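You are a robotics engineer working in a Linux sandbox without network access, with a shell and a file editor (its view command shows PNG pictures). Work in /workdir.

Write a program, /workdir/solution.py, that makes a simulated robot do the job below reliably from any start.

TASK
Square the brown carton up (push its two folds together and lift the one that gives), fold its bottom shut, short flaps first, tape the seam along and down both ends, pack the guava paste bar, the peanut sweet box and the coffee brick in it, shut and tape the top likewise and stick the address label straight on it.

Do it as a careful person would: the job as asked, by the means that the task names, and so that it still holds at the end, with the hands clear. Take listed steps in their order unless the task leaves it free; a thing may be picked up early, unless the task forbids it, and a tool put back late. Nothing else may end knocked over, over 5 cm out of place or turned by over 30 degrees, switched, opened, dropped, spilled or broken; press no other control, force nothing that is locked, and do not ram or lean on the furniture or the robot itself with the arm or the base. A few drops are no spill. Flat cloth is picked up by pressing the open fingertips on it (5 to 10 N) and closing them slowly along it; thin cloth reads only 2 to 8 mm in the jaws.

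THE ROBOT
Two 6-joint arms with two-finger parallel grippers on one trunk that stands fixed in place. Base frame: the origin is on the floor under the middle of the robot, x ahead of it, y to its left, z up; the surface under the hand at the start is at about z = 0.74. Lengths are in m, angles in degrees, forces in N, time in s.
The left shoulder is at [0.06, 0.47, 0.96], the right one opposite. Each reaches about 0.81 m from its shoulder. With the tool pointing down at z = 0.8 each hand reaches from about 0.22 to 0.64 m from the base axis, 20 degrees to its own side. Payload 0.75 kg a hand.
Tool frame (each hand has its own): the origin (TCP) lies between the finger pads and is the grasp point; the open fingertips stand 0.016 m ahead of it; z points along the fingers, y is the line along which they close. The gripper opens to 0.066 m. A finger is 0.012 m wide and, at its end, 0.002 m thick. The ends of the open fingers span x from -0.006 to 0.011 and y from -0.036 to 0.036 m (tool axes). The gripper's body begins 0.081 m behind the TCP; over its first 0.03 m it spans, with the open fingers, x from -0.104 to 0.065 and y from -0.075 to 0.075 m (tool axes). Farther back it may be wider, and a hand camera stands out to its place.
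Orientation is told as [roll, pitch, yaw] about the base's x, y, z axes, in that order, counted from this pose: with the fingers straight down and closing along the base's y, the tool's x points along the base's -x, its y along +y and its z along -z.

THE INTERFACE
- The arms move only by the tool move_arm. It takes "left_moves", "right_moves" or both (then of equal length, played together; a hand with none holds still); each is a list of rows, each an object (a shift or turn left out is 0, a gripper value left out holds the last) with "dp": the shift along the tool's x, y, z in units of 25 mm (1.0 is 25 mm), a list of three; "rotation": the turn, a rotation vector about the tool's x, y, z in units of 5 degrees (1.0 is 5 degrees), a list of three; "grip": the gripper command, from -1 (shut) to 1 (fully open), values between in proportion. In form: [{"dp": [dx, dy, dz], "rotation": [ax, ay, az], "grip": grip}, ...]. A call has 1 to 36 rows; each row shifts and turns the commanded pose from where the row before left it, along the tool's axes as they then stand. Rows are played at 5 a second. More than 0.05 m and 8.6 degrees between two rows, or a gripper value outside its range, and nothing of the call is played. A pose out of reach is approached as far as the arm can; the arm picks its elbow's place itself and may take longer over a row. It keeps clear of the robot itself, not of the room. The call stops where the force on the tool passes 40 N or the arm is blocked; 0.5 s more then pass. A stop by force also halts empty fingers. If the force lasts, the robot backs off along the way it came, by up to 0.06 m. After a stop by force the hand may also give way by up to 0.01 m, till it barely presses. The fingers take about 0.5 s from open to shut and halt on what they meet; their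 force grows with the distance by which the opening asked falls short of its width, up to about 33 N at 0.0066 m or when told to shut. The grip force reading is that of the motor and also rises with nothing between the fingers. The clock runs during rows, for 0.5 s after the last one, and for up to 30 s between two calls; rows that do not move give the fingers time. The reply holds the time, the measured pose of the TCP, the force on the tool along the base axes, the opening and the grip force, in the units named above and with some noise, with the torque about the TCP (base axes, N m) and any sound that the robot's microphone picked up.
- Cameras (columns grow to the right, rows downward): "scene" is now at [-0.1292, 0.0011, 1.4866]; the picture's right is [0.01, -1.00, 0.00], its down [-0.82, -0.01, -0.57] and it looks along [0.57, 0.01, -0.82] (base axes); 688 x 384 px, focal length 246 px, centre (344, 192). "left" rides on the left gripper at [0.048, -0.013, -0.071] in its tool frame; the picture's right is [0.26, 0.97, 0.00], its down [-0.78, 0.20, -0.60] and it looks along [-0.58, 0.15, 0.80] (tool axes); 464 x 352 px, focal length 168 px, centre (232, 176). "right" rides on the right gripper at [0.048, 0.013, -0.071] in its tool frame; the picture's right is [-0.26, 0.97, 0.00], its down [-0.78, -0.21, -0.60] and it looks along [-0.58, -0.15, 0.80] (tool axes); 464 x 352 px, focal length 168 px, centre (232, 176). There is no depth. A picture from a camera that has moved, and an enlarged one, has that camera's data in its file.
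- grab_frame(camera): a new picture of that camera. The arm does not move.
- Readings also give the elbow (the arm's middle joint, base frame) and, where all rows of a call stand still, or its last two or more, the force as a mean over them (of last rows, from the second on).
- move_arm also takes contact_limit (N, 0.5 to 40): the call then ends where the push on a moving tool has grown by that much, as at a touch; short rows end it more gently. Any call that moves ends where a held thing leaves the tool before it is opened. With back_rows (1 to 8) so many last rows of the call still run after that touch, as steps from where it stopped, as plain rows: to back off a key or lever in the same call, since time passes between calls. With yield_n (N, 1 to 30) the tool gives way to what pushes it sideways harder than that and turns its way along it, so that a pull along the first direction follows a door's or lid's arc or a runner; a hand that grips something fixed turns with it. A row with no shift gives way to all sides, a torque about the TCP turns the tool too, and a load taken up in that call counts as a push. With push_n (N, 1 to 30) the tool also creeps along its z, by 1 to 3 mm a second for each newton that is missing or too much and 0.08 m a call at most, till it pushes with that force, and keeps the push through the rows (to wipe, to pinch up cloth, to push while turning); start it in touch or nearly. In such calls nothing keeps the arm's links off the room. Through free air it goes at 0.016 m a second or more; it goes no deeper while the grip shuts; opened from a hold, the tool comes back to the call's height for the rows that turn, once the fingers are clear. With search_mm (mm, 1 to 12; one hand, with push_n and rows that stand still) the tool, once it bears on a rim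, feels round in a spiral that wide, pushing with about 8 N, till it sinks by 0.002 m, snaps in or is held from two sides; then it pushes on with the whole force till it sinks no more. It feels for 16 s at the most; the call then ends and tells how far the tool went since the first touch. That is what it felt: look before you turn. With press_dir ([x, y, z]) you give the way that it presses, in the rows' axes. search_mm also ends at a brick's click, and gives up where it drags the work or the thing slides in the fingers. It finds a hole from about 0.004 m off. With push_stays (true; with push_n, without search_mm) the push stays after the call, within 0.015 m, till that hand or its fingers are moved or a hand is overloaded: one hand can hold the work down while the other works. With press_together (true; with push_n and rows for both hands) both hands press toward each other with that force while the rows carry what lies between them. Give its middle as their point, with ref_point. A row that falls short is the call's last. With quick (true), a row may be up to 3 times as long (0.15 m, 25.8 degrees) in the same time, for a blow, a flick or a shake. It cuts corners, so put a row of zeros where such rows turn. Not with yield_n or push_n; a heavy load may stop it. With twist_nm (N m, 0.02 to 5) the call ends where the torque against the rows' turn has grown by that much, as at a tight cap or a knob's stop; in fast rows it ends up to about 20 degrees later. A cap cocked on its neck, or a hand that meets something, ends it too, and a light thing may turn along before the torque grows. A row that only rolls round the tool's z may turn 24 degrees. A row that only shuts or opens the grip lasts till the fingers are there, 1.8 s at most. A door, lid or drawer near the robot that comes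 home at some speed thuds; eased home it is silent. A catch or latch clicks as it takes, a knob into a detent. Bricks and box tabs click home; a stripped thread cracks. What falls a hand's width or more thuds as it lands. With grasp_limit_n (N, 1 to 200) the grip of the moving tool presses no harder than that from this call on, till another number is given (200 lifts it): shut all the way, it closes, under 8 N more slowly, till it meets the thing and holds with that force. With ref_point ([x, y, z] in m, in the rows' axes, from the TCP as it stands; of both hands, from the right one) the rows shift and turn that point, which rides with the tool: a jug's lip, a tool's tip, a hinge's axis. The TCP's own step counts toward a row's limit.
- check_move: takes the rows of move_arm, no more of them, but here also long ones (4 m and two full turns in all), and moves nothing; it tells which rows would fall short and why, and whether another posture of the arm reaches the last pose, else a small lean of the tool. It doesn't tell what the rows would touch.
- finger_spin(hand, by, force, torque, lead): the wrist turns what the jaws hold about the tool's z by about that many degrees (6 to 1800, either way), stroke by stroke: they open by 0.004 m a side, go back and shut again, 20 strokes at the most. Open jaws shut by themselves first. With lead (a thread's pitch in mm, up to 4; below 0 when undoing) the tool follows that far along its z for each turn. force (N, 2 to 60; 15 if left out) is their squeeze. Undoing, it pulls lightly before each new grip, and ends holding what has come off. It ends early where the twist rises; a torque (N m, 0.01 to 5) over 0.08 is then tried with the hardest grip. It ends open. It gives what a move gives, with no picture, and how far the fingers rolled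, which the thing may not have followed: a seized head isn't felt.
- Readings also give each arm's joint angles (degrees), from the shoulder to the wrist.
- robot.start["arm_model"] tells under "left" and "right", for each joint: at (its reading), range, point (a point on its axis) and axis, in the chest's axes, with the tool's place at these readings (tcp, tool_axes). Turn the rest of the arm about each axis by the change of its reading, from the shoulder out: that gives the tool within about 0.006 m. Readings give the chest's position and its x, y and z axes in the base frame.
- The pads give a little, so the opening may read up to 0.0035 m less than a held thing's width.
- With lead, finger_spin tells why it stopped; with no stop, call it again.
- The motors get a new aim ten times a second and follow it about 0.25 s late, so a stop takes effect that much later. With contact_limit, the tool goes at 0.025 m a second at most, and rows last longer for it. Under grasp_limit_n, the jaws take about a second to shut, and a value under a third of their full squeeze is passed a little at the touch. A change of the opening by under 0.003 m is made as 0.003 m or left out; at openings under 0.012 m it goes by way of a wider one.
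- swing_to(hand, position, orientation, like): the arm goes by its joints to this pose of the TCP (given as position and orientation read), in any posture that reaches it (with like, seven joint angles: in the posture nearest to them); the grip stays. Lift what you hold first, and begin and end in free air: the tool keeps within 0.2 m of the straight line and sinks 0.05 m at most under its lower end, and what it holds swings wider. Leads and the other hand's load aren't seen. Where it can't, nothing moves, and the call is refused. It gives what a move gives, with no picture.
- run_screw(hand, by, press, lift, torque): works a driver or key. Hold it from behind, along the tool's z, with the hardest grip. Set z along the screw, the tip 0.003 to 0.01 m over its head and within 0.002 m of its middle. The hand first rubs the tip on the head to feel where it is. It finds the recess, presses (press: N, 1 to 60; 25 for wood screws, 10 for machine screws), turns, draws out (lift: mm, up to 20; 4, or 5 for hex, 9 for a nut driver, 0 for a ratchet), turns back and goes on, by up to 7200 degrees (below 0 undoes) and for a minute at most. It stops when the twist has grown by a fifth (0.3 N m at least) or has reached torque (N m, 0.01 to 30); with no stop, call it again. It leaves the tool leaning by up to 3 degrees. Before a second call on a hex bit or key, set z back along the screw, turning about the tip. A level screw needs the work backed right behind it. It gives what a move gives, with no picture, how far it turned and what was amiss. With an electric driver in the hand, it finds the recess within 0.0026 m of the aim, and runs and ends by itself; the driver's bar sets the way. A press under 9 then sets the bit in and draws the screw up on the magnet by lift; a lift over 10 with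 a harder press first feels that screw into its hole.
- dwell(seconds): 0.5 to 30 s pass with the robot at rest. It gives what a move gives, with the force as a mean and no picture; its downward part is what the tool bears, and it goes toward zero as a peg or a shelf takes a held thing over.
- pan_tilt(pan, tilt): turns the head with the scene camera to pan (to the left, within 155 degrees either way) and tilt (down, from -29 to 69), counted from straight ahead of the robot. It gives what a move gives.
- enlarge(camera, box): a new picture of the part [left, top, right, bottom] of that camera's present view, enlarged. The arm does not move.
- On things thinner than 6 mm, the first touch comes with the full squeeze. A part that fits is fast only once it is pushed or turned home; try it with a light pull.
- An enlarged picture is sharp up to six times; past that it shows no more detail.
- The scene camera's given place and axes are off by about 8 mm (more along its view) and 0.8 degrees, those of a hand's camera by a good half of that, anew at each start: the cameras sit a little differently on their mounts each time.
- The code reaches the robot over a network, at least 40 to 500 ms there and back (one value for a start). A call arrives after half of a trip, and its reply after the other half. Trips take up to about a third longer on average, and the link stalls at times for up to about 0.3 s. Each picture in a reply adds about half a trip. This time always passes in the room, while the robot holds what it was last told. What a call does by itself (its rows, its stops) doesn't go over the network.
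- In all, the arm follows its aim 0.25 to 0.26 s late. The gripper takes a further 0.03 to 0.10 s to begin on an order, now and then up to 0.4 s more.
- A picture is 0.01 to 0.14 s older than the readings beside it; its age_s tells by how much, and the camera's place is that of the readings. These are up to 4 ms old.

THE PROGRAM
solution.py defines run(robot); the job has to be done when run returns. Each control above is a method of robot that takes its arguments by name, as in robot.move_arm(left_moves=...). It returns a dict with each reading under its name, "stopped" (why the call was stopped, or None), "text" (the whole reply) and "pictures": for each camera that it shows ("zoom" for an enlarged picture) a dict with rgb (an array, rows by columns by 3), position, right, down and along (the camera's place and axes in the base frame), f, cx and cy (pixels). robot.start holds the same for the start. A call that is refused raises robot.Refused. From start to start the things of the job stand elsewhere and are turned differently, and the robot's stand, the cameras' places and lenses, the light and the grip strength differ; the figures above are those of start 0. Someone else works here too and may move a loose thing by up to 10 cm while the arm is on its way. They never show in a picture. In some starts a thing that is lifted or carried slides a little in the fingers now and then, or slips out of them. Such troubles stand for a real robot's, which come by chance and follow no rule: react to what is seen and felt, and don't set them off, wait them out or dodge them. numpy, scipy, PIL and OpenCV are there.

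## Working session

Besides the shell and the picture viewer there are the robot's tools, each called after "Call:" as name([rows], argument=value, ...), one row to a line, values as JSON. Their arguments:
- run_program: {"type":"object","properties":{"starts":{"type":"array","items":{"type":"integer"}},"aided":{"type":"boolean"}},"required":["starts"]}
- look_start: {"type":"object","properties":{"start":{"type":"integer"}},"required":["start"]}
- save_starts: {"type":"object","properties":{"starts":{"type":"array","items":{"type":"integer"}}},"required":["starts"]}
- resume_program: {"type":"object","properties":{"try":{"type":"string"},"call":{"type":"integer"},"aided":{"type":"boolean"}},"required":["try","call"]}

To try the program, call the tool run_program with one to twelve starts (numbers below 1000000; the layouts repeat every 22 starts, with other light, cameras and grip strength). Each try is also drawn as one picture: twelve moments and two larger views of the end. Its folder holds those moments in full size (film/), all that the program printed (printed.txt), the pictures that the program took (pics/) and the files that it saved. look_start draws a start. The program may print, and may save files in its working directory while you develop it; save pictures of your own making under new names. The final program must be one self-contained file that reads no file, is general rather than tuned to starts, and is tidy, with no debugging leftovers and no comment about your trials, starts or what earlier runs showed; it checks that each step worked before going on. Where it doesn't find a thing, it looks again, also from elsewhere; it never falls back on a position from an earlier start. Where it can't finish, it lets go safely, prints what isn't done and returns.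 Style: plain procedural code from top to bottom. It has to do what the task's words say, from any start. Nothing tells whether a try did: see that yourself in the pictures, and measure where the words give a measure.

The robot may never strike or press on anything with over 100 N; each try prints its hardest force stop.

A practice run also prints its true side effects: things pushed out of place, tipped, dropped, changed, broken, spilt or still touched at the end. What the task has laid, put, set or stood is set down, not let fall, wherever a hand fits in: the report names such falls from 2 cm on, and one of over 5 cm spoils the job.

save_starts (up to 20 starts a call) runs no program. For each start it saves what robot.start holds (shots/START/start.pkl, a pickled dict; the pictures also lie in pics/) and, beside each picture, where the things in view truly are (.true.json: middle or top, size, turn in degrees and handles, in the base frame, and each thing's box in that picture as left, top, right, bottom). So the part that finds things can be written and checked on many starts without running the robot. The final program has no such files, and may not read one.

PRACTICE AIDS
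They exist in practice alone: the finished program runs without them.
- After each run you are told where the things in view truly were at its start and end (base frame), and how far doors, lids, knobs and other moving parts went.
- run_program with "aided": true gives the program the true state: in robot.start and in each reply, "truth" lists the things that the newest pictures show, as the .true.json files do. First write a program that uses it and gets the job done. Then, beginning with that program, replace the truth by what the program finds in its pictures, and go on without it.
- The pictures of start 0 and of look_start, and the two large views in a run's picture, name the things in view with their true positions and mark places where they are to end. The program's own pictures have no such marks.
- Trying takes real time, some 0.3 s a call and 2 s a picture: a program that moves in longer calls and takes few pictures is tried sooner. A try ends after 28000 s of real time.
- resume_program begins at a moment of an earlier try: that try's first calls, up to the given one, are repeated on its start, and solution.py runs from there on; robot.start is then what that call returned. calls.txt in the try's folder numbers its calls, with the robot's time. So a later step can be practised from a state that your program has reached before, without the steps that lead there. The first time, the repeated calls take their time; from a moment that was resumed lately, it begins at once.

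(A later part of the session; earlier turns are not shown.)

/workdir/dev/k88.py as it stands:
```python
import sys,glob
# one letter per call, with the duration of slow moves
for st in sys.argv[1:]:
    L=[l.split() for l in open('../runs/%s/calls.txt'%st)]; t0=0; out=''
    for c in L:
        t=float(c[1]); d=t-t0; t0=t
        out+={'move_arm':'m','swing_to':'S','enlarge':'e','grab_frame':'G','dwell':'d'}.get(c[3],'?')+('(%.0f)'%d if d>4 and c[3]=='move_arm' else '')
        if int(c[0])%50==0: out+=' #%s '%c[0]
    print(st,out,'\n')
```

Call:
run_program(starts=[5001,5002,5003,5004,5005,5006,5007,5008,5009,5010,5011,5012])

```text
start 5001: the program ran to its end; ended at 991 s after 660 calls; force stops 0; side effects: none; picture: runs/161_start5001/film.png
truly, at the start (base frame, m): brown carton middle [0.45, 0.095, 0.742], turned -83.0 degrees; guava paste bar middle [0.316, 0.414, 0.759], turned 84.0 degrees; brown carton inside top [0.406, 0.09, 0.828], turned -83.0 degrees; peanut sweet box middle [0.42, 0.452, 0.759], turned 100.0 degrees; coffee brick middle [0.518, 0.393, 0.761], turned -95.0 degrees; address label middle [0.484, -0.43, 0.815], turned -83.0 degrees; brown carton back bottom flap middle [0.377, -0.085, 0.752], turned to 0.0 degrees (shut 90.0, open 0.0); brown carton front bottom flap middle [0.357, 0.084, 0.742], turned to 0.0 degrees (shut 90.0, open 0.0); brown carton left bottom flap middle [0.357, 0.119, 0.749], turned to 0.0 degrees (shut 90.0, open 0.0); brown carton back wall middle [0.47, -0.074, 0.752], turned to 178.0 degrees (shut 90.0, open 0.0); brown carton left wall middle [0.446, 0.13, 0.749], turned to 2.0 degrees (shut 90.0, open 0.0); brown carton back top flap middle [0.563, -0.063, 0.752], turned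 to 0.0 degrees (shut 90.0, open 0.0); brown carton front top flap middle [0.543, 0.106, 0.742], turned to 0.0 degrees (shut 90.0, open 0.0); brown carton left top flap middle [0.536, 0.14, 0.749], turned to 0.0 degrees (shut 90.0, open 0.0); red tape gun middle [0.496, -0.256, 0.769], turned -5.0 degrees
truly, at the end (base frame, m): brown carton middle [0.474, 0.044, 0.792], turned -23.0 degrees; guava paste bar middle [0.526, -0.054, 0.766], turned 67.0 degrees; brown carton inside top [0.44, -0.035, 0.748], turned -23.0 degrees; peanut sweet box middle [0.367, 0.011, 0.766], turned 71.0 degrees; coffee brick middle [0.449, -0.023, 0.764], turned 68.0 degrees; address label middle [0.427, -0.074, 0.845], turned -112.0 degrees; label feeder middle [0.51, -0.427, 0.777], turned -83.0 degrees; red tape gun middle [0.502, -0.254, 0.769], turned -6.0 degrees
truly, parts that move: brown carton back bottom flap turns from 90 (shut) to 0 (open) degrees: 0 at the start, 0 to 90.4 on the way, 90 at the end; brown carton front bottom flap turns from 90 (shut) to 0 (open) degrees: 0 at the start, -0.9 to 90.3 on the way, 90 at the end; brown carton left bottom flap turns from 90 (shut) to 0 (open) degrees: 0 at the start, 0 to 143.7 on the way, 89.7 at the end; brown carton back wall turns from 90 (shut) to 0 (open) degrees: 178 at the start, 45 to 178 on the way, 90.3 at the end; brown carton left wall turns from 90 (shut) to 0 (open) degrees: 2 at the start, 2 to 135 on the way, 89.7 at the end; brown carton back top flap turns from 90 (shut) to 0 (open) degrees: 0 at the start, -1.5 to 90.3 on the way, 90.1 at the end; brown carton front top flap turns from 90 (shut) to 0 (open) degrees: 0 at the start, -1.4 to 90.3 on the way, 90.2 at the end; brown carton left top flap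 turns from 90 (shut) to 0 (open) degrees: 0 at the start, 0 to 128.1 on the way, 89.9 at the end
The carton is packed, taped and labelled.

start 5002: the program ran to its end; ended at 975 s after 680 calls; force stops 2, the hardest at 40 N; side effects: none; picture: runs/161_start5002/film.png
truly, at the start (base frame, m): guava paste bar middle [0.333, 0.36, 0.759], turned 71.0 degrees; brown carton inside top [0.431, 0.159, 0.828], turned -94.0 degrees; peanut sweet box middle [0.588, 0.356, 0.759], turned 13.0 degrees; coffee brick middle [0.45, 0.427, 0.761], turned -115.0 degrees; address label middle [0.508, -0.48, 0.815], turned -55.0 degrees; brown carton left bottom flap middle [0.388, 0.197, 0.749], turned to 0.0 degrees (shut 90.0, open 0.0); brown carton back bottom flap middle [0.369, -0.007, 0.752], turned to 0.0 degrees (shut 90.0, open 0.0); brown carton front bottom flap middle [0.382, 0.162, 0.742], turned to 0.0 degrees (shut 90.0, open 0.0); brown carton back wall middle [0.462, -0.014, 0.752], turned to 178.0 degrees (shut 90.0, open 0.0); brown carton left wall middle [0.478, 0.19, 0.749], turned to 2.0 degrees (shut 90.0, open 0.0); brown carton back top flap middle [0.556, -0.021, 0.752], turned to 0.0 degrees (shut 90.0, open 0.0); brown carton left top flap middle [0.567, 0.184, 0.749], turned to 0.0 degrees (shut 90.0, open 0.0); red tape gun middle [0.503, -0.261, 0.769], turned 1.0 degrees
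truly, at the end (base frame, m): brown carton middle [0.468, 0.04, 0.792], turned -23.0 degrees; guava paste bar middle [0.518, -0.058, 0.766], turned 72.0 degrees; brown carton inside top [0.435, -0.04, 0.748], turned -23.0 degrees; peanut sweet box middle [0.361, 0.003, 0.766], turned 70.0 degrees; coffee brick middle [0.444, -0.025, 0.764], turned 69.0 degrees; address label middle [0.426, -0.072, 0.845], turned -112.0 degrees; label feeder middle [0.529, -0.466, 0.777], turned -55.0 degrees; red tape gun middle [0.504, -0.261, 0.769], turned 0.0 degrees
truly, parts that move: brown carton left bottom flap turns from 90 (shut) to 0 (open) degrees: 0 at the start, 0 to 143.9 on the way, 89.7 at the end; brown carton back bottom flap turns from 90 (shut) to 0 (open) degrees: 0 at the start, 0 to 90.4 on the way, 90 at the end; brown carton front bottom flap turns from 90 (shut) to 0 (open) degrees: 0 at the start, -1 to 90.3 on the way, 90 at the end; brown carton back wall turns from 90 (shut) to 0 (open) degrees: 178 at the start, 45 to 178 on the way, 90.2 at the end; brown carton left wall turns from 90 (shut) to 0 (open) degrees: 2 at the start, 2 to 135 on the way, 89.8 at the end; brown carton back top flap turns from 90 (shut) to 0 (open) degrees: 0 at the start, -1.3 to 90.3 on the way, 90.1 at the end; brown carton left top flap turns from 90 (shut) to 0 (open) degrees: 0 at the start, -0.1 to 128.1 on the way, 89.9 at the end; brown carton front top flap turns from 90 (shut) to 0 (open) degrees: 0 at the start, -1.5 to 90.3 on the way, 90.2 at the end
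The carton is packed, taped and labelled.

start 5003: the program ran to its end; ended at 942 s after 662 calls; force stops 0; side effects: none; picture: runs/161_start5003/film.png
truly, at the start (base frame, m): brown carton middle [0.488, 0.082, 0.742], turned -89.0 degrees; guava paste bar middle [0.417, 0.5, 0.759], turned 121.0 degrees; brown carton inside top [0.443, 0.081, 0.828], turned -89.0 degrees; peanut sweet box middle [0.413, 0.354, 0.759], turned 125.0 degrees; coffee brick middle [0.624, 0.364, 0.761], turned 2.0 degrees; address label middle [0.45, -0.482, 0.815], turned -89.0 degrees; label feeder middle [0.476, -0.482, 0.777], turned -89.0 degrees; brown carton left bottom flap middle [0.397, 0.115, 0.749], turned to 0.0 degrees (shut 90.0, open 0.0); brown carton left wall middle [0.487, 0.117, 0.749], turned to 2.0 degrees (shut 90.0, open 0.0); brown carton front bottom flap middle [0.394, 0.08, 0.742], turned to 0.0 degrees (shut 90.0, open 0.0); brown carton left top flap middle [0.577, 0.119, 0.749], turned to 0.0 degrees (shut 90.0, open 0.0); brown carton front top flap middle [0.581, 0.084, 0.742], turned to 0.0 degrees (shut 90.0, open 0.0); red tape gun middle [0.507, -0.276, 0.769], turned 10.0 degrees
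truly, at the end (base frame, m): brown carton middle [0.475, 0.042, 0.792], turned -23.0 degrees; guava paste bar middle [0.528, -0.061, 0.766], turned 71.0 degrees; brown carton inside top [0.441, -0.038, 0.748], turned -23.0 degrees; peanut sweet box middle [0.366, 0.002, 0.766], turned 63.0 degrees; coffee brick middle [0.447, -0.03, 0.764], turned 67.0 degrees; address label middle [0.429, -0.077, 0.845], turned -113.0 degrees; label feeder middle [0.476, -0.482, 0.777], turned -89.0 degrees; red tape gun middle [0.518, -0.276, 0.769], turned 9.0 degrees
truly, parts that move: brown carton left bottom flap turns from 90 (shut) to 0 (open) degrees: 0 at the start, 0 to 143.6 on the way, 89.7 at the end; brown carton left wall turns from 90 (shut) to 0 (open) degrees: 2 at the start, 2 to 135 on the way, 90.1 at the end; brown carton front bottom flap turns from 90 (shut) to 0 (open) degrees: 0 at the start, -0.5 to 90.3 on the way, 90 at the end; brown carton left top flap turns from 90 (shut) to 0 (open) degrees: 0 at the start, 0 to 128 on the way, 89.9 at the end; brown carton front top flap turns from 90 (shut) to 0 (open) degrees: 0 at the start, -0.2 to 90.3 on the way, 90.2 at the end; brown carton back bottom flap turns from 90 (shut) to 0 (open) degrees: 0 at the start, 0 to 90.4 on the way, 90 at the end; brown carton back wall turns from 90 (shut) to 0 (open) degrees: 178 at the start, 45 to 178 on the way, 89.9 at the end; brown carton back top flap turns from 90 (shut) to 0 (open) degrees: 0 at the start, -0.9 to 90.3 on the way, 90 at the end
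The carton is packed, taped and labelled.

start 5004: the program ran to its end; ended at 934 s after 654 calls; force stops 0; side effects: none; picture: runs/161_start5004/film.png
truly, at the start (base frame, m): brown carton middle [0.367, 0.118, 0.742], turned -64.0 degrees; guava paste bar middle [0.294, 0.388, 0.759], turned 45.0 degrees; brown carton inside top [0.327, 0.099, 0.828], turned -64.0 degrees; peanut sweet box middle [0.406, 0.364, 0.759], turned -98.0 degrees; coffee brick middle [0.606, 0.372, 0.761], turned 27.0 degrees; address label middle [0.601, -0.431, 0.815], turned -90.0 degrees; brown carton left top flap middle [0.432, 0.19, 0.749], turned to 0.0 degrees (shut 90.0, open 0.0); brown carton left wall middle [0.351, 0.15, 0.749], turned to 2.0 degrees (shut 90.0, open 0.0); brown carton front top flap middle [0.451, 0.16, 0.742], turned to 0.0 degrees (shut 90.0, open 0.0); brown carton back bottom flap middle [0.359, -0.075, 0.752], turned to 0.0 degrees (shut 90.0, open 0.0); brown carton front bottom flap middle [0.283, 0.077, 0.742], turned to 0.0 degrees (shut 90.0, open 0.0); brown carton left bottom flap middle [0.271, 0.11, 0.749], turned to 0.0 degrees (shut 90.0, open 0.0); brown carton back wall middle [0.443, -0.034, 0.752], turned to 178.0 degrees (shut 90.0, open 0.0); red tape gun middle [0.383, -0.267, 0.769], turned -6.0 degrees; brown carton back top flap middle [0.527, 0.008, 0.752], turned to 0.0 degrees (shut 90.0, open 0.0)
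truly, at the end (base frame, m): brown carton middle [0.47, 0.044, 0.792], turned -24.0 degrees; guava paste bar middle [0.523, -0.058, 0.766], turned -111.0 degrees; brown carton inside top [0.435, -0.036, 0.748], turned -24.0 degrees; peanut sweet box middle [0.36, 0.005, 0.766], turned -109.0 degrees; coffee brick middle [0.44, -0.027, 0.764], turned 67.0 degrees; address label middle [0.429, -0.076, 0.845], turned -113.0 degrees; label feeder middle [0.627, -0.432, 0.777], turned -90.0 degrees; red tape gun middle [0.395, -0.274, 0.769], turned -10.0 degrees
truly, parts that move: brown carton left top flap turns from 90 (shut) to 0 (open) degrees: 0 at the start, 0 to 128 on the way, 89.9 at the end; brown carton left wall turns from 90 (shut) to 0 (open) degrees: 2 at the start, 2 to 135 on the way, 89.8 at the end; brown carton front top flap turns from 90 (shut) to 0 (open) degrees: 0 at the start, -0.3 to 90.3 on the way, 90.2 at the end; brown carton back bottom flap turns from 90 (shut) to 0 (open) degrees: 0 at the start, 0 to 90.3 on the way, 90 at the end; brown carton front bottom flap turns from 90 (shut) to 0 (open) degrees: 0 at the start, -1.4 to 90.3 on the way, 90 at the end; brown carton left bottom flap turns from 90 (shut) to 0 (open) degrees: 0 at the start, 0 to 143.9 on the way, 89.7 at the end; brown carton back wall turns from 90 (shut) to 0 (open) degrees: 178 at the start, 45 to 178 on the way, 90.2 at the end; brown carton back top flap turns from 90 (shut) to 0 (open) degrees: 0 at the start, -1.6 to 90.3 on the way, 90.2 at the end
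The carton is packed, taped and labelled.

start 5005: the program ran to its end; ended at 591 s after 392 calls; force stops 0; side effects: none; picture: runs/161_start5005/film.png
truly, at the start (base frame, m): brown carton middle [0.438, 0.094, 0.742], turned -99.0 degrees; guava paste bar middle [0.347, 0.32, 0.759], turned -57.0 degrees; brown carton inside top [0.394, 0.102, 0.828], turned -99.0 degrees; peanut sweet box middle [0.452, 0.329, 0.759], turned 97.0 degrees; coffee brick middle [0.564, 0.356, 0.761], turned -80.0 degrees; address label middle [0.635, -0.432, 0.815], turned -101.0 degrees; brown carton back bottom flap middle [0.318, -0.058, 0.752], turned to 0.0 degrees (shut 90.0, open 0.0); brown carton left bottom flap middle [0.355, 0.144, 0.749], turned to 0.0 degrees (shut 90.0, open 0.0); brown carton left wall middle [0.444, 0.129, 0.749], turned to 2.0 degrees (shut 90.0, open 0.0); brown carton back wall middle [0.411, -0.073, 0.752], turned to 178.0 degrees (shut 90.0, open 0.0); brown carton front bottom flap middle [0.346, 0.11, 0.742], turned to 0.0 degrees (shut 90.0, open 0.0); brown carton left top flap middle [0.533, 0.114, 0.749], turned to 0.0 degrees (shut 90.0, open 0.0); brown carton back top flap middle [0.503, -0.089, 0.752], turned to 0.0 degrees (shut 90.0, open 0.0); brown carton front top flap middle [0.531, 0.079, 0.742], turned to 0.0 degrees (shut 90.0, open 0.0); red tape gun middle [0.427, -0.281, 0.769], turned 2.0 degrees; leaflet middle [0.723, 0.114, 0.873], turned -89.0 degrees
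truly, at the end (base frame, m): brown carton middle [0.377, -0.107, 0.876], turned -25.0 degrees; guava paste bar middle [0.347, 0.32, 0.759], turned -57.0 degrees; peanut sweet box middle [0.452, 0.329, 0.759], turned 97.0 degrees; coffee brick middle [0.564, 0.356, 0.761], turned -80.0 degrees; address label middle [0.635, -0.432, 0.815], turned -101.0 degrees; label feeder middle [0.661, -0.437, 0.777], turned -101.0 degrees
truly, parts that move: brown carton back bottom flap turns from 90 (shut) to 0 (open) degrees: 0 at the start, 0 to 90.3 on the way, 52.1 at the end; brown carton left bottom flap turns from 90 (shut) to 0 (open) degrees: 0 at the start, 0 to 143.9 on the way, 88.9 at the end; brown carton left wall turns from 90 (shut) to 0 (open) degrees: 2 at the start, 2 to 135 on the way, 87.7 at the end; brown carton back wall turns from 90 (shut) to 0 (open) degrees: 178 at the start, 45 to 178 on the way, 92.3 at the end; brown carton front bottom flap turns from 90 (shut) to 0 (open) degrees: 0 at the start, 0 to 90.3 on the way, 52 at the end; brown carton left top flap turns from 90 (shut) to 0 (open) degrees: 0 at the start, -0.1 to 0 on the way, 0 at the end; brown carton back top flap turns from 90 (shut) to 0 (open) degrees: 0 at the start, -2.2 to 1.5 on the way, 0.2 at the end; brown carton front top flap turns from 90 (shut) to 0 (open) degrees: 0 at the start, 0 to 2.5 on the way, 1.5 at the end
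Stopped, because the tape gun is nowhere to be seen. Not done: taping the bottom, turning the carton over, packing the guava paste bar, packing the peanut sweet box, packing the coffee brick, folding the top short flaps, folding the top long flaps, taping the top, laying the label on, pressing the label down.

start 5006: the program ran to its end; ended at 997 s after 653 calls; force stops 0; side effects: none; picture: runs/161_start5006/film.png
truly, at the start (base frame, m): guava paste bar middle [0.324, 0.396, 0.759], turned -70.0 degrees; brown carton inside top [0.422, 0.143, 0.828], turned -115.0 degrees; peanut sweet box middle [0.518, 0.358, 0.759], turned -118.0 degrees; coffee brick middle [0.649, 0.38, 0.761], turned 68.0 degrees; address label middle [0.481, -0.452, 0.815], turned -85.0 degrees; brown carton back wall middle [0.39, -0.03, 0.752], turned to 178.0 degrees (shut 90.0, open 0.0); brown carton back bottom flap middle [0.305, 0.01, 0.752], turned to 0.0 degrees (shut 90.0, open 0.0); brown carton back top flap middle [0.476, -0.07, 0.752], turned to 0.0 degrees (shut 90.0, open 0.0); brown carton front bottom flap middle [0.377, 0.164, 0.742], turned to 0.0 degrees (shut 90.0, open 0.0); brown carton left wall middle [0.477, 0.156, 0.749], turned to 2.0 degrees (shut 90.0, open 0.0); brown carton front top flap middle [0.547, 0.084, 0.742], turned to 0.0 degrees (shut 90.0, open 0.0); brown carton left bottom flap middle [0.395, 0.194, 0.749], turned to 0.0 degrees (shut 90.0, open 0.0); red tape gun middle [0.517, -0.26, 0.769], turned 1.0 degrees; brown carton left top flap middle [0.558, 0.118, 0.749], turned to 0.0 degrees (shut 90.0, open 0.0); leaflet middle [0.72, 0.053, 0.873], turned -96.0 degrees
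truly, at the end (base frame, m): brown carton middle [0.466, 0.041, 0.792], turned -23.0 degrees; guava paste bar middle [0.514, -0.059, 0.766], turned -115.0 degrees; brown carton inside top [0.431, -0.038, 0.748], turned -23.0 degrees; peanut sweet box middle [0.355, 0.009, 0.766], turned -114.0 degrees; coffee brick middle [0.436, -0.023, 0.764], turned 67.0 degrees; address label middle [0.424, -0.074, 0.845], turned -114.0 degrees; label feeder middle [0.507, -0.45, 0.777], turned -85.0 degrees
truly, parts that move: brown carton back wall turns from 90 (shut) to 0 (open) degrees: 178 at the start, 45 to 178 on the way, 89.8 at the end; brown carton back bottom flap turns from 90 (shut) to 0 (open) degrees: 0 at the start, 0 to 90.4 on the way, 90 at the end; brown carton back top flap turns from 90 (shut) to 0 (open) degrees: 0 at the start, -1.1 to 90.3 on the way, 90.1 at the end; brown carton front bottom flap turns from 90 (shut) to 0 (open) degrees: 0 at the start, -0.3 to 90.3 on the way, 90 at the end; brown carton left wall turns from 90 (shut) to 0 (open) degrees: 2 at the start, 2 to 135 on the way, 90.2 at the end; brown carton front top flap turns from 90 (shut) to 0 (open) degrees: 0 at the start, -1.5 to 90.3 on the way, 90.2 at the end; brown carton left bottom flap turns from 90 (shut) to 0 (open) degrees: 0 at the start, 0 to 143.9 on the way, 89.7 at the end; brown carton left top flap turns from 90 (shut) to 0 (open) degrees: 0 at the start, 0 to 129.7 on the way, 89.9 at the end
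The carton is packed, taped and labelled.

start 5007: the program ran to its end; ended at 1074 s after 659 calls; force stops 1, the hardest at 40 N; side effects: none; picture: runs/161_start5007/film.png
truly, at the start (base frame, m): brown carton middle [0.45, 0.11, 0.742], turned -90.0 degrees; guava paste bar middle [0.297, 0.402, 0.759], turned 87.0 degrees; brown carton inside top [0.405, 0.11, 0.828], turned -90.0 degrees; peanut sweet box middle [0.451, 0.366, 0.759], turned -149.0 degrees; coffee brick middle [0.603, 0.367, 0.761], turned -43.0 degrees; address label middle [0.525, -0.43, 0.815], turned -90.0 degrees; brown carton back bottom flap middle [0.356, -0.06, 0.752], turned to 0.0 degrees (shut 90.0, open 0.0); brown carton back wall middle [0.45, -0.06, 0.752], turned to 178.0 degrees (shut 90.0, open 0.0); brown carton front bottom flap middle [0.356, 0.11, 0.742], turned to 0.0 degrees (shut 90.0, open 0.0); brown carton left bottom flap middle [0.36, 0.145, 0.749], turned to 0.0 degrees (shut 90.0, open 0.0); brown carton left wall middle [0.45, 0.145, 0.749], turned to 2.0 degrees (shut 90.0, open 0.0); brown carton left top flap middle [0.54, 0.145, 0.749], turned to 0.0 degrees (shut 90.0, open 0.0); brown carton back top flap middle [0.544, -0.06, 0.752], turned to 0.0 degrees (shut 90.0, open 0.0); red tape gun middle [0.449, -0.276, 0.769], turned 2.0 degrees; brown carton front top flap middle [0.544, 0.11, 0.742], turned to 0.0 degrees (shut 90.0, open 0.0)
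truly, at the end (base frame, m): brown carton middle [0.463, 0.042, 0.792], turned -24.0 degrees; guava paste bar middle [0.515, -0.057, 0.766], turned 67.0 degrees; brown carton inside top [0.428, -0.037, 0.748], turned -24.0 degrees; peanut sweet box middle [0.355, 0.012, 0.766], turned 65.0 degrees; coffee brick middle [0.434, -0.023, 0.764], turned 67.0 degrees; address label middle [0.42, -0.071, 0.845], turned -113.0 degrees; label feeder middle [0.551, -0.43, 0.777], turned -90.0 degrees; red tape gun middle [0.452, -0.278, 0.769], turned 1.0 degrees
truly, parts that move: brown carton back bottom flap turns from 90 (shut) to 0 (open) degrees: 0 at the start, 0 to 90.4 on the way, 90 at the end; brown carton back wall turns from 90 (shut) to 0 (open) degrees: 178 at the start, 45 to 178 on the way, 89.5 at the end; brown carton front bottom flap turns from 90 (shut) to 0 (open) degrees: 0 at the start, -0.8 to 90.3 on the way, 90 at the end; brown carton left bottom flap turns from 90 (shut) to 0 (open) degrees: 0 at the start, -0.7 to 143.6 on the way, 89.7 at the end; brown carton left wall turns from 90 (shut) to 0 (open) degrees: 2 at the start, 2 to 135 on the way, 90.5 at the end; brown carton left top flap turns from 90 (shut) to 0 (open) degrees: 0 at the start, -0.1 to 128.9 on the way, 89.9 at the end; brown carton back top flap turns from 90 (shut) to 0 (open) degrees: 0 at the start, -1 to 90.3 on the way, 90.1 at the end; brown carton front top flap turns from 90 (shut) to 0 (open) degrees: 0 at the start, -1.4 to 90.3 on the way, 90.2 at the end
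The carton is packed, taped and labelled.

start 5008: the program ran to its end; ended at 918 s after 609 calls; force stops 0; side effects: none; picture: runs/161_start5008/film.png
truly, at the start (base frame, m): guava paste bar middle [0.367, 0.407, 0.759], turned 110.0 degrees; brown carton inside top [0.426, 0.087, 0.828], turned -97.0 degrees; peanut sweet box middle [0.501, 0.428, 0.759], turned 81.0 degrees; coffee brick middle [0.641, 0.323, 0.761], turned -129.0 degrees; address label middle [0.456, -0.474, 0.815], turned -66.0 degrees; brown carton back bottom flap middle [0.357, -0.075, 0.752], turned to 0.0 degrees (shut 90.0, open 0.0); brown carton back wall middle [0.45, -0.087, 0.752], turned to 178.0 degrees (shut 90.0, open 0.0); brown carton front bottom flap middle [0.377, 0.093, 0.742], turned to 0.0 degrees (shut 90.0, open 0.0); brown carton left bottom flap middle [0.385, 0.128, 0.749], turned to 0.0 degrees (shut 90.0, open 0.0); brown carton left wall middle [0.475, 0.117, 0.749], turned to 2.0 degrees (shut 90.0, open 0.0); brown carton left top flap middle [0.564, 0.106, 0.749], turned to 0.0 degrees (shut 90.0, open 0.0); brown carton back top flap middle [0.543, -0.098, 0.752], turned to 0.0 degrees (shut 90.0, open 0.0); brown carton front top flap middle [0.564, 0.07, 0.742], turned to 0.0 degrees (shut 90.0, open 0.0)
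truly, at the end (base frame, m): brown carton middle [0.473, 0.043, 0.792], turned -25.0 degrees; guava paste bar middle [0.519, -0.063, 0.766], turned 61.0 degrees; brown carton inside top [0.437, -0.036, 0.748], turned -25.0 degrees; peanut sweet box middle [0.366, 0.011, 0.766], turned 64.0 degrees; coffee brick middle [0.446, -0.023, 0.764], turned -114.0 degrees; address label middle [0.422, -0.082, 0.845], turned -115.0 degrees; label feeder middle [0.48, -0.464, 0.777], turned -66.0 degrees
truly, parts that move: brown carton back bottom flap turns from 90 (shut) to 0 (open) degrees: 0 at the start, -0.4 to 90.5 on the way, 90 at the end; brown carton back wall turns from 90 (shut) to 0 (open) degrees: 178 at the start, 45 to 178 on the way, 90 at the end; brown carton front bottom flap turns from 90 (shut) to 0 (open) degrees: 0 at the start, 0 to 90.4 on the way, 90 at the end; brown carton left bottom flap turns from 90 (shut) to 0 (open) degrees: 0 at the start, 0 to 144.1 on the way, 89.7 at the end; brown carton left wall turns from 90 (shut) to 0 (open) degrees: 2 at the start, 2 to 135 on the way, 90 at the end; brown carton left top flap turns from 90 (shut) to 0 (open) degrees: 0 at the start, 0 to 128 on the way, 89.9 at the end; brown carton back top flap turns from 90 (shut) to 0 (open) degrees: 0 at the start, -3.8 to 90.3 on the way, 90 at the end; brown carton front top flap turns from 90 (shut) to 0 (open) degrees: 0 at the start, -1.5 to 90.3 on the way, 90.2 at the end
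The carton is packed, taped and labelled.

start 5009: the program ran to its end; ended at 1011 s after 672 calls; force stops 1, the hardest at 40 N; side effects: none; picture: runs/161_start5009/film.png
truly, at the start (base frame, m): guava paste bar middle [0.323, 0.377, 0.759], turned 45.0 degrees; brown carton inside top [0.405, 0.11, 0.828], turned -90.0 degrees; peanut sweet box middle [0.44, 0.335, 0.759], turned -94.0 degrees; coffee brick middle [0.635, 0.339, 0.761], turned -147.0 degrees; address label middle [0.525, -0.43, 0.815], turned -90.0 degrees; brown carton back bottom flap middle [0.356, -0.06, 0.752], turned to 0.0 degrees (shut 90.0, open 0.0); brown carton left bottom flap middle [0.36, 0.145, 0.749], turned to 0.0 degrees (shut 90.0, open 0.0); brown carton left wall middle [0.45, 0.145, 0.749], turned to 2.0 degrees (shut 90.0, open 0.0); brown carton front bottom flap middle [0.356, 0.11, 0.742], turned to 0.0 degrees (shut 90.0, open 0.0); brown carton back wall middle [0.45, -0.06, 0.752], turned to 178.0 degrees (shut 90.0, open 0.0); brown carton left top flap middle [0.54, 0.145, 0.749], turned to 0.0 degrees (shut 90.0, open 0.0); brown carton front top flap middle [0.544, 0.11, 0.742], turned to 0.0 degrees (shut 90.0, open 0.0); brown carton back top flap middle [0.544, -0.06, 0.752], turned to 0.0 degrees (shut 90.0, open 0.0); red tape gun middle [0.449, -0.276, 0.769], turned 2.0 degrees
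truly, at the end (base frame, m): brown carton middle [0.467, 0.044, 0.792], turned -23.0 degrees; guava paste bar middle [0.525, -0.055, 0.766], turned -113.0 degrees; brown carton inside top [0.434, -0.036, 0.748], turned -23.0 degrees; peanut sweet box middle [0.361, 0.007, 0.766], turned 69.0 degrees; coffee brick middle [0.444, -0.025, 0.764], turned -112.0 degrees; address label middle [0.428, -0.073, 0.845], turned -112.0 degrees; label feeder middle [0.551, -0.43, 0.777], turned -90.0 degrees; red tape gun middle [0.454, -0.277, 0.769], turned 2.0 degrees
truly, parts that move: brown carton back bottom flap turns from 90 (shut) to 0 (open) degrees: 0 at the start, 0 to 90.4 on the way, 90 at the end; brown carton left bottom flap turns from 90 (shut) to 0 (open) degrees: 0 at the start, 0 to 143.7 on the way, 89.7 at the end; brown carton left wall turns from 90 (shut) to 0 (open) degrees: 2 at the start, 2 to 135 on the way, 89.1 at the end; brown carton front bottom flap turns from 90 (shut) to 0 (open) degrees: 0 at the start, -1 to 90.3 on the way, 90 at the end; brown carton back wall turns from 90 (shut) to 0 (open) degrees: 178 at the start, 45 to 178 on the way, 90.9 at the end; brown carton left top flap turns from 90 (shut) to 0 (open) degrees: 0 at the start, 0 to 128.4 on the way, 89.9 at the end; brown carton front top flap turns from 90 (shut) to 0 (open) degrees: 0 at the start, -1.5 to 90.3 on the way, 90.2 at the end; brown carton back top flap turns from 90 (shut) to 0 (open) degrees: 0 at the start, -1.2 to 90.3 on the way, 90.1 at the end
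The carton is packed, taped and labelled.

start 5010: the program ran to its end; ended at 942 s after 623 calls; force stops 0; side effects: none; picture: runs/161_start5010/film.png
truly, at the start (base frame, m): brown carton middle [0.439, 0.136, 0.742], turned -76.0 degrees; guava paste bar middle [0.328, 0.4, 0.759], turned 175.0 degrees; brown carton inside top [0.396, 0.125, 0.828], turned -76.0 degrees; peanut sweet box middle [0.47, 0.376, 0.759], turned -97.0 degrees; coffee brick middle [0.618, 0.403, 0.761], turned -21.0 degrees; address label middle [0.487, -0.432, 0.815], turned -88.0 degrees; brown carton back bottom flap middle [0.39, -0.051, 0.752], turned to 0.0 degrees (shut 90.0, open 0.0); brown carton back wall middle [0.481, -0.028, 0.752], turned to 178.0 degrees (shut 90.0, open 0.0); brown carton front bottom flap middle [0.348, 0.113, 0.742], turned to 0.0 degrees (shut 90.0, open 0.0); brown carton left bottom flap middle [0.343, 0.148, 0.749], turned to 0.0 degrees (shut 90.0, open 0.0); brown carton left wall middle [0.43, 0.17, 0.749], turned to 2.0 degrees (shut 90.0, open 0.0); brown carton back top flap middle [0.572, -0.005, 0.752], turned to 0.0 degrees (shut 90.0, open 0.0); brown carton front top flap middle [0.53, 0.16, 0.742], turned to 0.0 degrees (shut 90.0, open 0.0); brown carton left top flap middle [0.517, 0.193, 0.749], turned to 0.0 degrees (shut 90.0, open 0.0); red tape gun middle [0.519, -0.255, 0.769], turned 5.0 degrees
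truly, at the end (base frame, m): brown carton middle [0.473, 0.045, 0.792], turned -23.0 degrees; guava paste bar middle [0.523, -0.049, 0.766], turned -113.0 degrees; brown carton inside top [0.439, -0.034, 0.748], turned -23.0 degrees; peanut sweet box middle [0.362, 0.013, 0.766], turned 67.0 degrees; coffee brick middle [0.446, -0.02, 0.764], turned 67.0 degrees; address label middle [0.423, -0.067, 0.845], turned -113.0 degrees; label feeder middle [0.513, -0.431, 0.777], turned -88.0 degrees
truly, parts that move: brown carton back bottom flap turns from 90 (shut) to 0 (open) degrees: 0 at the start, -1 to 90.3 on the way, 90 at the end; brown carton back wall turns from 90 (shut) to 0 (open) degrees: 178 at the start, 45 to 178 on the way, 89.9 at the end; brown carton front bottom flap turns from 90 (shut) to 0 (open) degrees: 0 at the start, -1 to 90.3 on the way, 90 at the end; brown carton left bottom flap turns from 90 (shut) to 0 (open) degrees: 0 at the start, 0 to 144.1 on the way, 89.7 at the end; brown carton left wall turns from 90 (shut) to 0 (open) degrees: 2 at the start, 2 to 135 on the way, 90.1 at the end; brown carton back top flap turns from 90 (shut) to 0 (open) degrees: 0 at the start, -1.5 to 90.3 on the way, 90.1 at the end; brown carton front top flap turns from 90 (shut) to 0 (open) degrees: 0 at the start, -1.5 to 90.3 on the way, 90.2 at the end; brown carton left top flap turns from 90 (shut) to 0 (open) degrees: 0 at the start, 0 to 130.3 on the way, 89.9 at the end
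The carton is packed, taped and labelled.

start 5011: the program ran to its end; ended at 401 s after 216 calls; force stops 0; side effects: none; picture: runs/161_start5011/film.png
truly, at the start (base frame, m): guava paste bar middle [0.387, 0.344, 0.759], turned -101.0 degrees; brown carton inside top [0.399, 0.023, 0.828], turned -77.0 degrees; peanut sweet box middle [0.527, 0.366, 0.759], turned -174.0 degrees; coffee brick middle [0.678, 0.248, 0.761], turned 118.0 degrees; address label middle [0.654, -0.488, 0.815], turned -122.0 degrees; brown carton front bottom flap middle [0.351, 0.012, 0.742], turned to 0.0 degrees (shut 90.0, open 0.0); brown carton left bottom flap middle [0.347, 0.047, 0.749], turned to 0.0 degrees (shut 90.0, open 0.0); brown carton back bottom flap middle [0.39, -0.153, 0.752], turned to 0.0 degrees (shut 90.0, open 0.0); brown carton left wall middle [0.434, 0.068, 0.749], turned to 2.0 degrees (shut 90.0, open 0.0); brown carton back wall middle [0.481, -0.132, 0.752], turned to 178.0 degrees (shut 90.0, open 0.0); brown carton front top flap middle [0.534, 0.055, 0.742], turned to 0.0 degrees (shut 90.0, open 0.0); brown carton left top flap middle [0.522, 0.088, 0.749], turned to 0.0 degrees (shut 90.0, open 0.0); brown carton back top flap middle [0.572, -0.111, 0.752], turned to 0.0 degrees (shut 90.0, open 0.0); red tape gun middle [0.535, -0.296, 0.769], turned -8.0 degrees
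truly, at the end (base frame, m): guava paste bar middle [0.387, 0.344, 0.759], turned -101.0 degrees; brown carton inside top [0.399, 0.023, 0.828], turned -77.0 degrees; peanut sweet box middle [0.527, 0.366, 0.759], turned -174.0 degrees; coffee brick middle [0.678, 0.248, 0.761], turned 118.0 degrees; address label middle [0.654, -0.488, 0.815], turned -122.0 degrees; label feeder middle [0.676, -0.502, 0.777], turned -122.0 degrees; red tape gun middle [0.535, -0.296, 0.769], turned -8.0 degrees
truly, parts that move: brown carton front bottom flap turns from 90 (shut) to 0 (open) degrees: 0 at the start, 0 to 0 on the way, 0 at the end; brown carton left bottom flap turns from 90 (shut) to 0 (open) degrees: 0 at the start, 0 to 0 on the way, 0 at the end; brown carton back bottom flap turns from 90 (shut) to 0 (open) degrees: 0 at the start, 0 to 0 on the way, 0 at the end; brown carton left wall turns from 90 (shut) to 0 (open) degrees: 2 at the start, 2 to 2 on the way, 2 at the end; brown carton back wall turns from 90 (shut) to 0 (open) degrees: 178 at the start, 178 to 178 on the way, 178 at the end; brown carton front top flap turns from 90 (shut) to 0 (open) degrees: 0 at the start, 0 to 0 on the way, 0 at the end; brown carton left top flap turns from 90 (shut) to 0 (open) degrees: 0 at the start, 0 to 0 on the way, 0 at the end; brown carton back top flap turns from 90 (shut) to 0 (open) degrees: 0 at the start, 0 to 0 on the way, 0 at the end
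Stopped, because the cameras do not agree about the leaflet. Not done: calibrating, squaring the carton up, standing it on end, folding the bottom short flaps, folding the bottom long flaps, taping the bottom, turning the carton over, packing the guava paste bar, packing the peanut sweet box, packing the coffee brick, folding the top short flaps, folding the top long flaps, taping the top, laying the label on, pressing the label down.

start 5012: the program ran to its end; ended at 948 s after 660 calls; force stops 0; side effects: none; picture: runs/161_start5012/film.png
truly, at the start (base frame, m): guava paste bar middle [0.41, 0.29, 0.759], turned -177.0 degrees; brown carton inside top [0.379, 0.059, 0.828], turned -92.0 degrees; peanut sweet box middle [0.601, 0.38, 0.759], turned 136.0 degrees; coffee brick middle [0.697, 0.156, 0.761], turned -80.0 degrees; address label middle [0.548, -0.488, 0.815], turned -121.0 degrees; brown carton back bottom flap middle [0.324, -0.109, 0.752], turned to 0.0 degrees (shut 90.0, open 0.0); brown carton left bottom flap middle [0.335, 0.096, 0.749], turned to 0.0 degrees (shut 90.0, open 0.0); brown carton left wall middle [0.425, 0.093, 0.749], turned to 2.0 degrees (shut 90.0, open 0.0); brown carton back wall middle [0.417, -0.112, 0.752], turned to 178.0 degrees (shut 90.0, open 0.0); brown carton front bottom flap middle [0.33, 0.061, 0.742], turned to 0.0 degrees (shut 90.0, open 0.0); brown carton left top flap middle [0.515, 0.089, 0.749], turned to 0.0 degrees (shut 90.0, open 0.0); brown carton front top flap middle [0.517, 0.054, 0.742], turned to 0.0 degrees (shut 90.0, open 0.0); brown carton back top flap middle [0.511, -0.116, 0.752], turned to 0.0 degrees (shut 90.0, open 0.0); red tape gun middle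 [0.485, -0.306, 0.769], turned 6.0 degrees
truly, at the end (base frame, m): brown carton middle [0.47, 0.037, 0.792], turned -23.0 degrees; guava paste bar middle [0.521, -0.068, 0.766], turned 62.0 degrees; brown carton inside top [0.436, -0.043, 0.748], turned -23.0 degrees; peanut sweet box middle [0.362, 0.004, 0.766], turned -112.0 degrees; coffee brick middle [0.44, -0.025, 0.764], turned 68.0 degrees; address label middle [0.426, -0.075, 0.845], turned -113.0 degrees; label feeder middle [0.57, -0.502, 0.777], turned -121.0 degrees; red tape gun middle [0.483, -0.308, 0.769], turned 5.0 degrees
truly, parts that move: brown carton back bottom flap turns from 90 (shut) to 0 (open) degrees: 0 at the start, 0 to 90.3 on the way, 90 at the end; brown carton left bottom flap turns from 90 (shut) to 0 (open) degrees: 0 at the start, 0 to 143.9 on the way, 89.7 at the end; brown carton left wall turns from 90 (shut) to 0 (open) degrees: 2 at the start, 2 to 135 on the way, 89.8 at the end; brown carton back wall turns from 90 (shut) to 0 (open) degrees: 178 at the start, 45 to 178 on the way, 90.2 at the end; brown carton front bottom flap turns from 90 (shut) to 0 (open) degrees: 0 at the start, -0.6 to 90.3 on the way, 90 at the end; brown carton left top flap turns from 90 (shut) to 0 (open) degrees: 0 at the start, 0 to 128.4 on the way, 89.9 at the end; brown carton front top flap turns from 90 (shut) to 0 (open) degrees: 0 at the start, -1.5 to 90.3 on the way, 90.2 at the end; brown carton back top flap turns from 90 (shut) to 0 (open) degrees: 0 at the start, -0.7 to 90.3 on the way, 90.2 at the end
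The carton is packed, taped and labelled.
```

```bash
cd /workdir/dev
python3 k88.py 161_start5005 161_start5011 161_start5002 161_start5007 161_start5009; cat see.py; ls ../runs/161_start5005/pics | tail -30 | tr '\n' ' '
```

```text
161_start5005 ?SSGGGemdeem(5)deem(7)deemdeemdeem(7)deem(7)deem(6)SSGeeGeeGeeGee #50 GeeSSmemmmmmmmSmmSGeeSSmemmmmmmmSmmSGeeSSmemmmmmmm #100 mmmmmmmmmmmmmmmm(8)mmmmmmSmSGeeGeeSSmemmmmm(6)mmmeeSSmem #150 mmmmdmmmSmSeSSmemm(5)mmmmmmSmmSeSSmemmmmmmmmm(8)mmmSmmSe #200 GeeSmemmmmmemmSeSSmemmmmmmmSmmSeSSmemmmmmmSmmSeSSm #250 emmmmmmmSmmSeGeGeSdGeSSdGSSdGeeSSdGeeSeGeGeSdGeSSd #300 GSSdGeeSSdGeeSeGeGeSdGeSSdGSSdGeeSSdGeeSeGeGeSdGeS #350 SdGSSdGeeSSdGeeSeGeGeSdGeSSdGSSdGeeSSdGeeS 

161_start5011 ?SSGGGemdeem(6)deem(7)deemdeemdeem(7)deem(7)deem(6)?SSGGGemdeem(6)de #50 em(7)deemdeem(4)deem(7)deem(7)deem(6)?SSGGGemdeem(6)deem(7)deemdeemdeem(7) #100 deem(7)deem(6)?SSGGGemdeem(6)deem(7)deemdeemdeem(7)deem(7)deem(6)?SSGGG #150 emdeem(6)deem(7)deemdeemdeem(7)deem(7)deem(6)?SSGGGemdeem(5)deem(7)deem #200 deemdeem(7)deem(7)deem(6) 

161_start5002 ?SSGGGemdeem(5)deem(6)deemdeemdeem(6)deem(6)deem(6)SSGeeGeeGeeGee #50 GeeSSmemmmmmmmmmmmmSmmSGeeGeeGeeGeeGeeSSmemmmmmmmm #100 mmmmmSmmSGeeGeeGeeGeeGeeSSmemmmmmmmmmmmmmmmmmmmm(8)mm #150 mmmmSmSGeeGeeSSmemmmmm(4)mmmeeSSmemmmmmdmmmSmSeSSmemm(5) #200 mmmmmmSmmSeSSmemmmmmmmmm(7)mmmSmmSeGeeSmemmmmmem(6)Smemm #250 meeGemmmmmmmmmmmmmmmmSmmmmmmmmmmmmmm(8)mmmmmmmmm(6)m(5)mmmm #300 mmmmSmmSGeeeeSmGemmSeSSmemmmmmm(7)mmmmmSSmmSeeGeeSmme #350 mmmmmSdGemmemmmmSmGSeGeeSmmemmmmmSdGemmemmmmSmGSeG #400 eeSmmemmmmmSdGemmemmmmSmGSeSSmemmmmmdmmmmSmmSeSSme #450 mmmm(4)mmmmmSmmSeSSmemm(5)mmmmmmSmmSeSSmemmmmmmmmm(7)mmmSmm #500 SeGeeSmemmmmmem(6)SmemmmeeGem(4)mmmmmmmmmmmmmSmmmmmmmmmm #550 mmmm(7)mmmmmmmmmm(5)m(5)mmmmmmmmSmmSGeeeeSmGemmSeSSmemmmmmm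 #600 mmSmmSeGeeSmemmmmeem(6)mmmmemmmmmmmSmmmmmmmmmSmmSeeSm #650 mmmmmmmmmmmmmmmmmmmmmmmmmmSee 

161_start5007 ?SSGGGemdeem(5)deem(7)deemdeemdeem(6)deem(7)deem(6)SSGeeGeeGeeGee #50 GeeSSmemmmmmmmSmmSGeeSSmemmmmmmmmmmmmSmmSGeeGeeGee #100 GeeGeeSSmemmmmmmmmmmmmmmmmmmmm(8)mmmmmmSmSGeeGeeSSmem #150 mmmm(6)mmmeeSSmemmmmmdmmmSmSeSSmemm(5)mmmmmmSmmSeSSmemmm #200 mmmmmm(7)mmmSmmSeGeeSmemmmmmem(7)SmemmmeeGem(4)mmmmmmmmmmmm #250 Smmmmmmmmmmmmmm(8)mmmmmmmmm(7)m(5)mmmmmmmmSmmSGeeeeSmGemmSe #300 SSmemmmmmm(7)mmmmmSmmSeeGeeSmmemmmmmSdGemmemmmmSmGSeG #350 eeSmmeemmmmmSdGemmemmmmSmGSeGeeSmmemmmmmSdGemmemmm #400 mSmGSeSSmemmmmmdmmmmSmmSeSSmemmmm(4)mmmmmSmmSeSSmemm(5)m #450 mmmmmSmmSeSSmemmmmmmmmm(8)mmmSmmSeGeeSmemmmmmem(6)Smemmm #500 eeGem(5)mmmmmmmmmmmmmSmmmmmmmmmmmmmm(8)mmmmmmmmmm(6)m(5)mmmmmm #550 mmSmmSGeeeeSmGemmSeSSmemmmmmmmmSmmSeGeeSmmmemmmmee #600 m(5)mmmemmmmmmmSmmmmmmmmmSmmSeeSmmmmmmmmmmmmmmmmmmmmm #650 mmmmmmSee 

161_start5009 ?SSGGGemdeem(5)deem(7)deemdeemdeem(6)deem(7)deem(6)SSGeeGeeGeeGee #50 GeeSSmemmmmmmmSmmSGeeSSmemmmmmmmmmmmmmmmmmmmmm(8)mmmm #100 mmSmSGeeGeeSSmemmmmm(5)mmmeeSSmemmmmmdmmmSmSeSSmemm(5)mm #150 mmmmSmmSeSSmemmmmmmmmm(7)mmmSmmSeGeeSmemmmmmem(7)Smemmme #200 eGem(4)mmmmmmmmmmmmmmSmmmmmmmmmmmm(8)mmmmmmmmm(6)m(5)mmmmmmmmS #250 mmSGeeeeSmGemmSeSSmemmmmmm(7)mmmmmSmmSeeGeeSmmemmmmmS #300 dGemmemmmmSmGSeGeeSmmemmmmmmmSeGeeSmmemmmmmmmmSdGe #350 mmemmmmSmGSeGeeSmmemmmmmSdGemmemmmmSmGSeSSmemmmmmd #400 mmmmSmmSeSSmemmmm(4)mmmmmSmmSeSSmemm(5)mmmmmmSmmSeSSmemm #450 mmmmmmm(7)mmmSmmSeGeeSmemmmmmem(6)SmemmmeeGem(4)mmmmmmmmmmm #500 Smmmmmmmmmmmm(8)mmmmmmmmm(6)m(5)mmmSmmSeeeSmGemmSGeeGeeSmem #550 mmmmmm(8)mm(5)mmmmmmmmSGeeeeSmGemmSeSSmemmmmmmmSmmSeGeeS #600 mmmemmmmeem(4)mmmemmmmmmmSmmmmmmmmmSmmSeeSmmmmmmmmmmm #650 mmmmmmmmmmmmmmmmmmmSee 



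# ---------------------------------------------------------------- finding things

def colours(P):
    """For each colour of interest, a map that is 1 where it shows, -1 where it does not, and 0 where it may be hidden."""
    hue, sat, val = cv2.split(cv2.cvtColor(cv2.GaussianBlur(P['rgb'].astype('f') / 255, (0, 0), 0.8), cv2.COLOR_RGB2HSV))
    warm, red, green, blue = (hue > 17) & (hue < 50), (hue < 10) | (hue > 335), (hue > 60) & (hue < 175), (hue > 185) & (hue < 270)
    shows = {'brown': warm & (sat > 0.3) & (sat <= 0.7), 'orange': warm & (sat > 0.7), 'amber': warm & (sat > 0.4),
             'white': (sat < np.where(blue, 0.12, 0.24)) & (val > 0.55), 'red': red & (sat > 0.45), 'green': green & (sat > 0.3),
             'not blue': ~blue & (sat > 0.15)}
    hidden = (val < 0.09) | (val < 0.45) & ((sat * val < 0.05) | ~blue & (sat < 0.3))
    result = {name: np.where(cv2.morphologyEx(mask.astype(np.uint8), cv2.MORPH_CLOSE, np.ones((7, 7))), 1.0, -1.0) for name, mask in shows.items()}
    result['brown'][shows['orange'] | shows['red'] | shows['green'] | shows['white']] = 0
    for name, tint in (('red', red | (hue > 290) | shows['brown']), ('orange', warm & (val > 0.75)), ('green', green | shows['brown']), ('not blue', sat < 0.15)):
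        result[name][(result[name] < 0) & (tint | shows['white'])] = 0
    return {name: (values * ~hidden).astype('f') for name, values in result.items()}


def block(low, high):
    return V(*[(x, y, z) for x in (low[0], high[0]) for y in (low[1], high[1]) for z in (low[2], high[2])])


def drum(x, y, radius, *heights):
    return V(*[V(x, y, z) + radius * along(a) for z in heights for a in range(0, 360, 12)])


def placed(parts, p, R):
    return [(colour, p + points @ R.T) for colour, points in parts]


def paint(P, parts):
    """Where each colour of a thing should show. Its parts are convex, and later ones cover earlier ones."""
    canvas, names = np.zeros(P['rgb'].shape[:2], np.uint8), sorted({colour for colour, _ in parts})
    for colour, points in parts:
        outline = cv2.convexHull(np.clip(16 * project(P, points), -1e5, 1e5).astype(np.int32))
        cv2.fillConvexPoly(canvas, outline, 1 + names.index(colour), shift=4)
    return {colour: cv2.inRange(canvas, 1 + k, 1 + k) for k, colour in enumerate(names)}


def maps(P):
    if 'maps' not in P:
        P['maps'] = colours(P)
    return P['maps']


def support(P, parts):
    """Pixels that bear a thing out, less those that speak against it."""
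    return sum(cv2.mean(maps(P)[colour], mask)[0] * cv2.countNonZero(mask) for colour, mask in paint(P, parts).items())


def shares(pictures, parts):
    """How much of a thing is in sight, how much of that has the thing's colour, and how much of what lies round it."""
    inside, around = [], []
    for P in pictures:
        for colour, mask in paint(P, parts).items():
            inside.append(maps(P)[colour][mask > 0])
            around.append(maps(P)[colour][cv2.dilate(mask, np.ones((25, 25))) > cv2.dilate(mask, np.ones((9, 9)))])
    inside, around = np.concatenate(inside), np.concatenate(around)
    return np.count_nonzero(inside) / (len(inside) + 1), *(np.sum(v > 0) / (np.count_nonzero(v) + 1) for v in (inside, around))


def fit(pictures, shape, guess, steps, trust=0.0):
    """The figures with which a shape covers its colours best; `trust` holds them to the guess."""
    def misfit(x):
        return trust * x @ x - sum(support(P, shape(*(guess + x * steps))) for P in pictures)
    x = np.zeros(len(steps))
    for size in (1, -0.4, 0.15):
        simplex = x + size * np.eye(len(x) + 1, len(x), -1)
        x = minimize(misfit, x, method='Nelder-Mead', options={'initial_simplex': simplex, 'xatol': 0.01, 'fatol': 5}).x
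    return guess + x * steps


def within(p, region):
    return np.all(region[0] < p[:2]) and np.all(p[:2] < region[1])


def search(P, shape, turns, region):
    """The best of these turns and the best place for a thing, trying each patch of its colour in that region of the table."""
    colour = shape(0, 0, *turns[0])[-1][0]
    _, _, stats, patches = cv2.connectedComponentsWithStats((maps(P)[colour] > 0).astype(np.uint8))
    guesses = []
    for turn in turns:
        middle = shape(0, 0, *turn)[-1][1].mean(0)
        guesses += [V(*(p - middle)[:2], *turn) for p in land(P, patches[1:][stats[1:, 4] > 40], middle) if within(p, region)]
    return guesses and [max(guesses, key=lambda g: support(P, shape(*g)))]
402_zoom.json 402_zoom.png 404_zoom.json 404_zoom.png 405_scene.json 405_scene.png 406_zoom.json 406_zoom.png 407_scene.json 407_scene.png 408_zoom.json 408_zoom.png 411_right.json 411_right.png 412_zoom.json 412_zoom.png 416_right.json 416_right.png 420_right.json 420_right.png 421_zoom.json 421_zoom.png 422_zoom.json 422_zoom.png 426_right.json 426_right.png 427_zoom.json 427_zoom.png 428_zoom.json 428_zoom.png 
```

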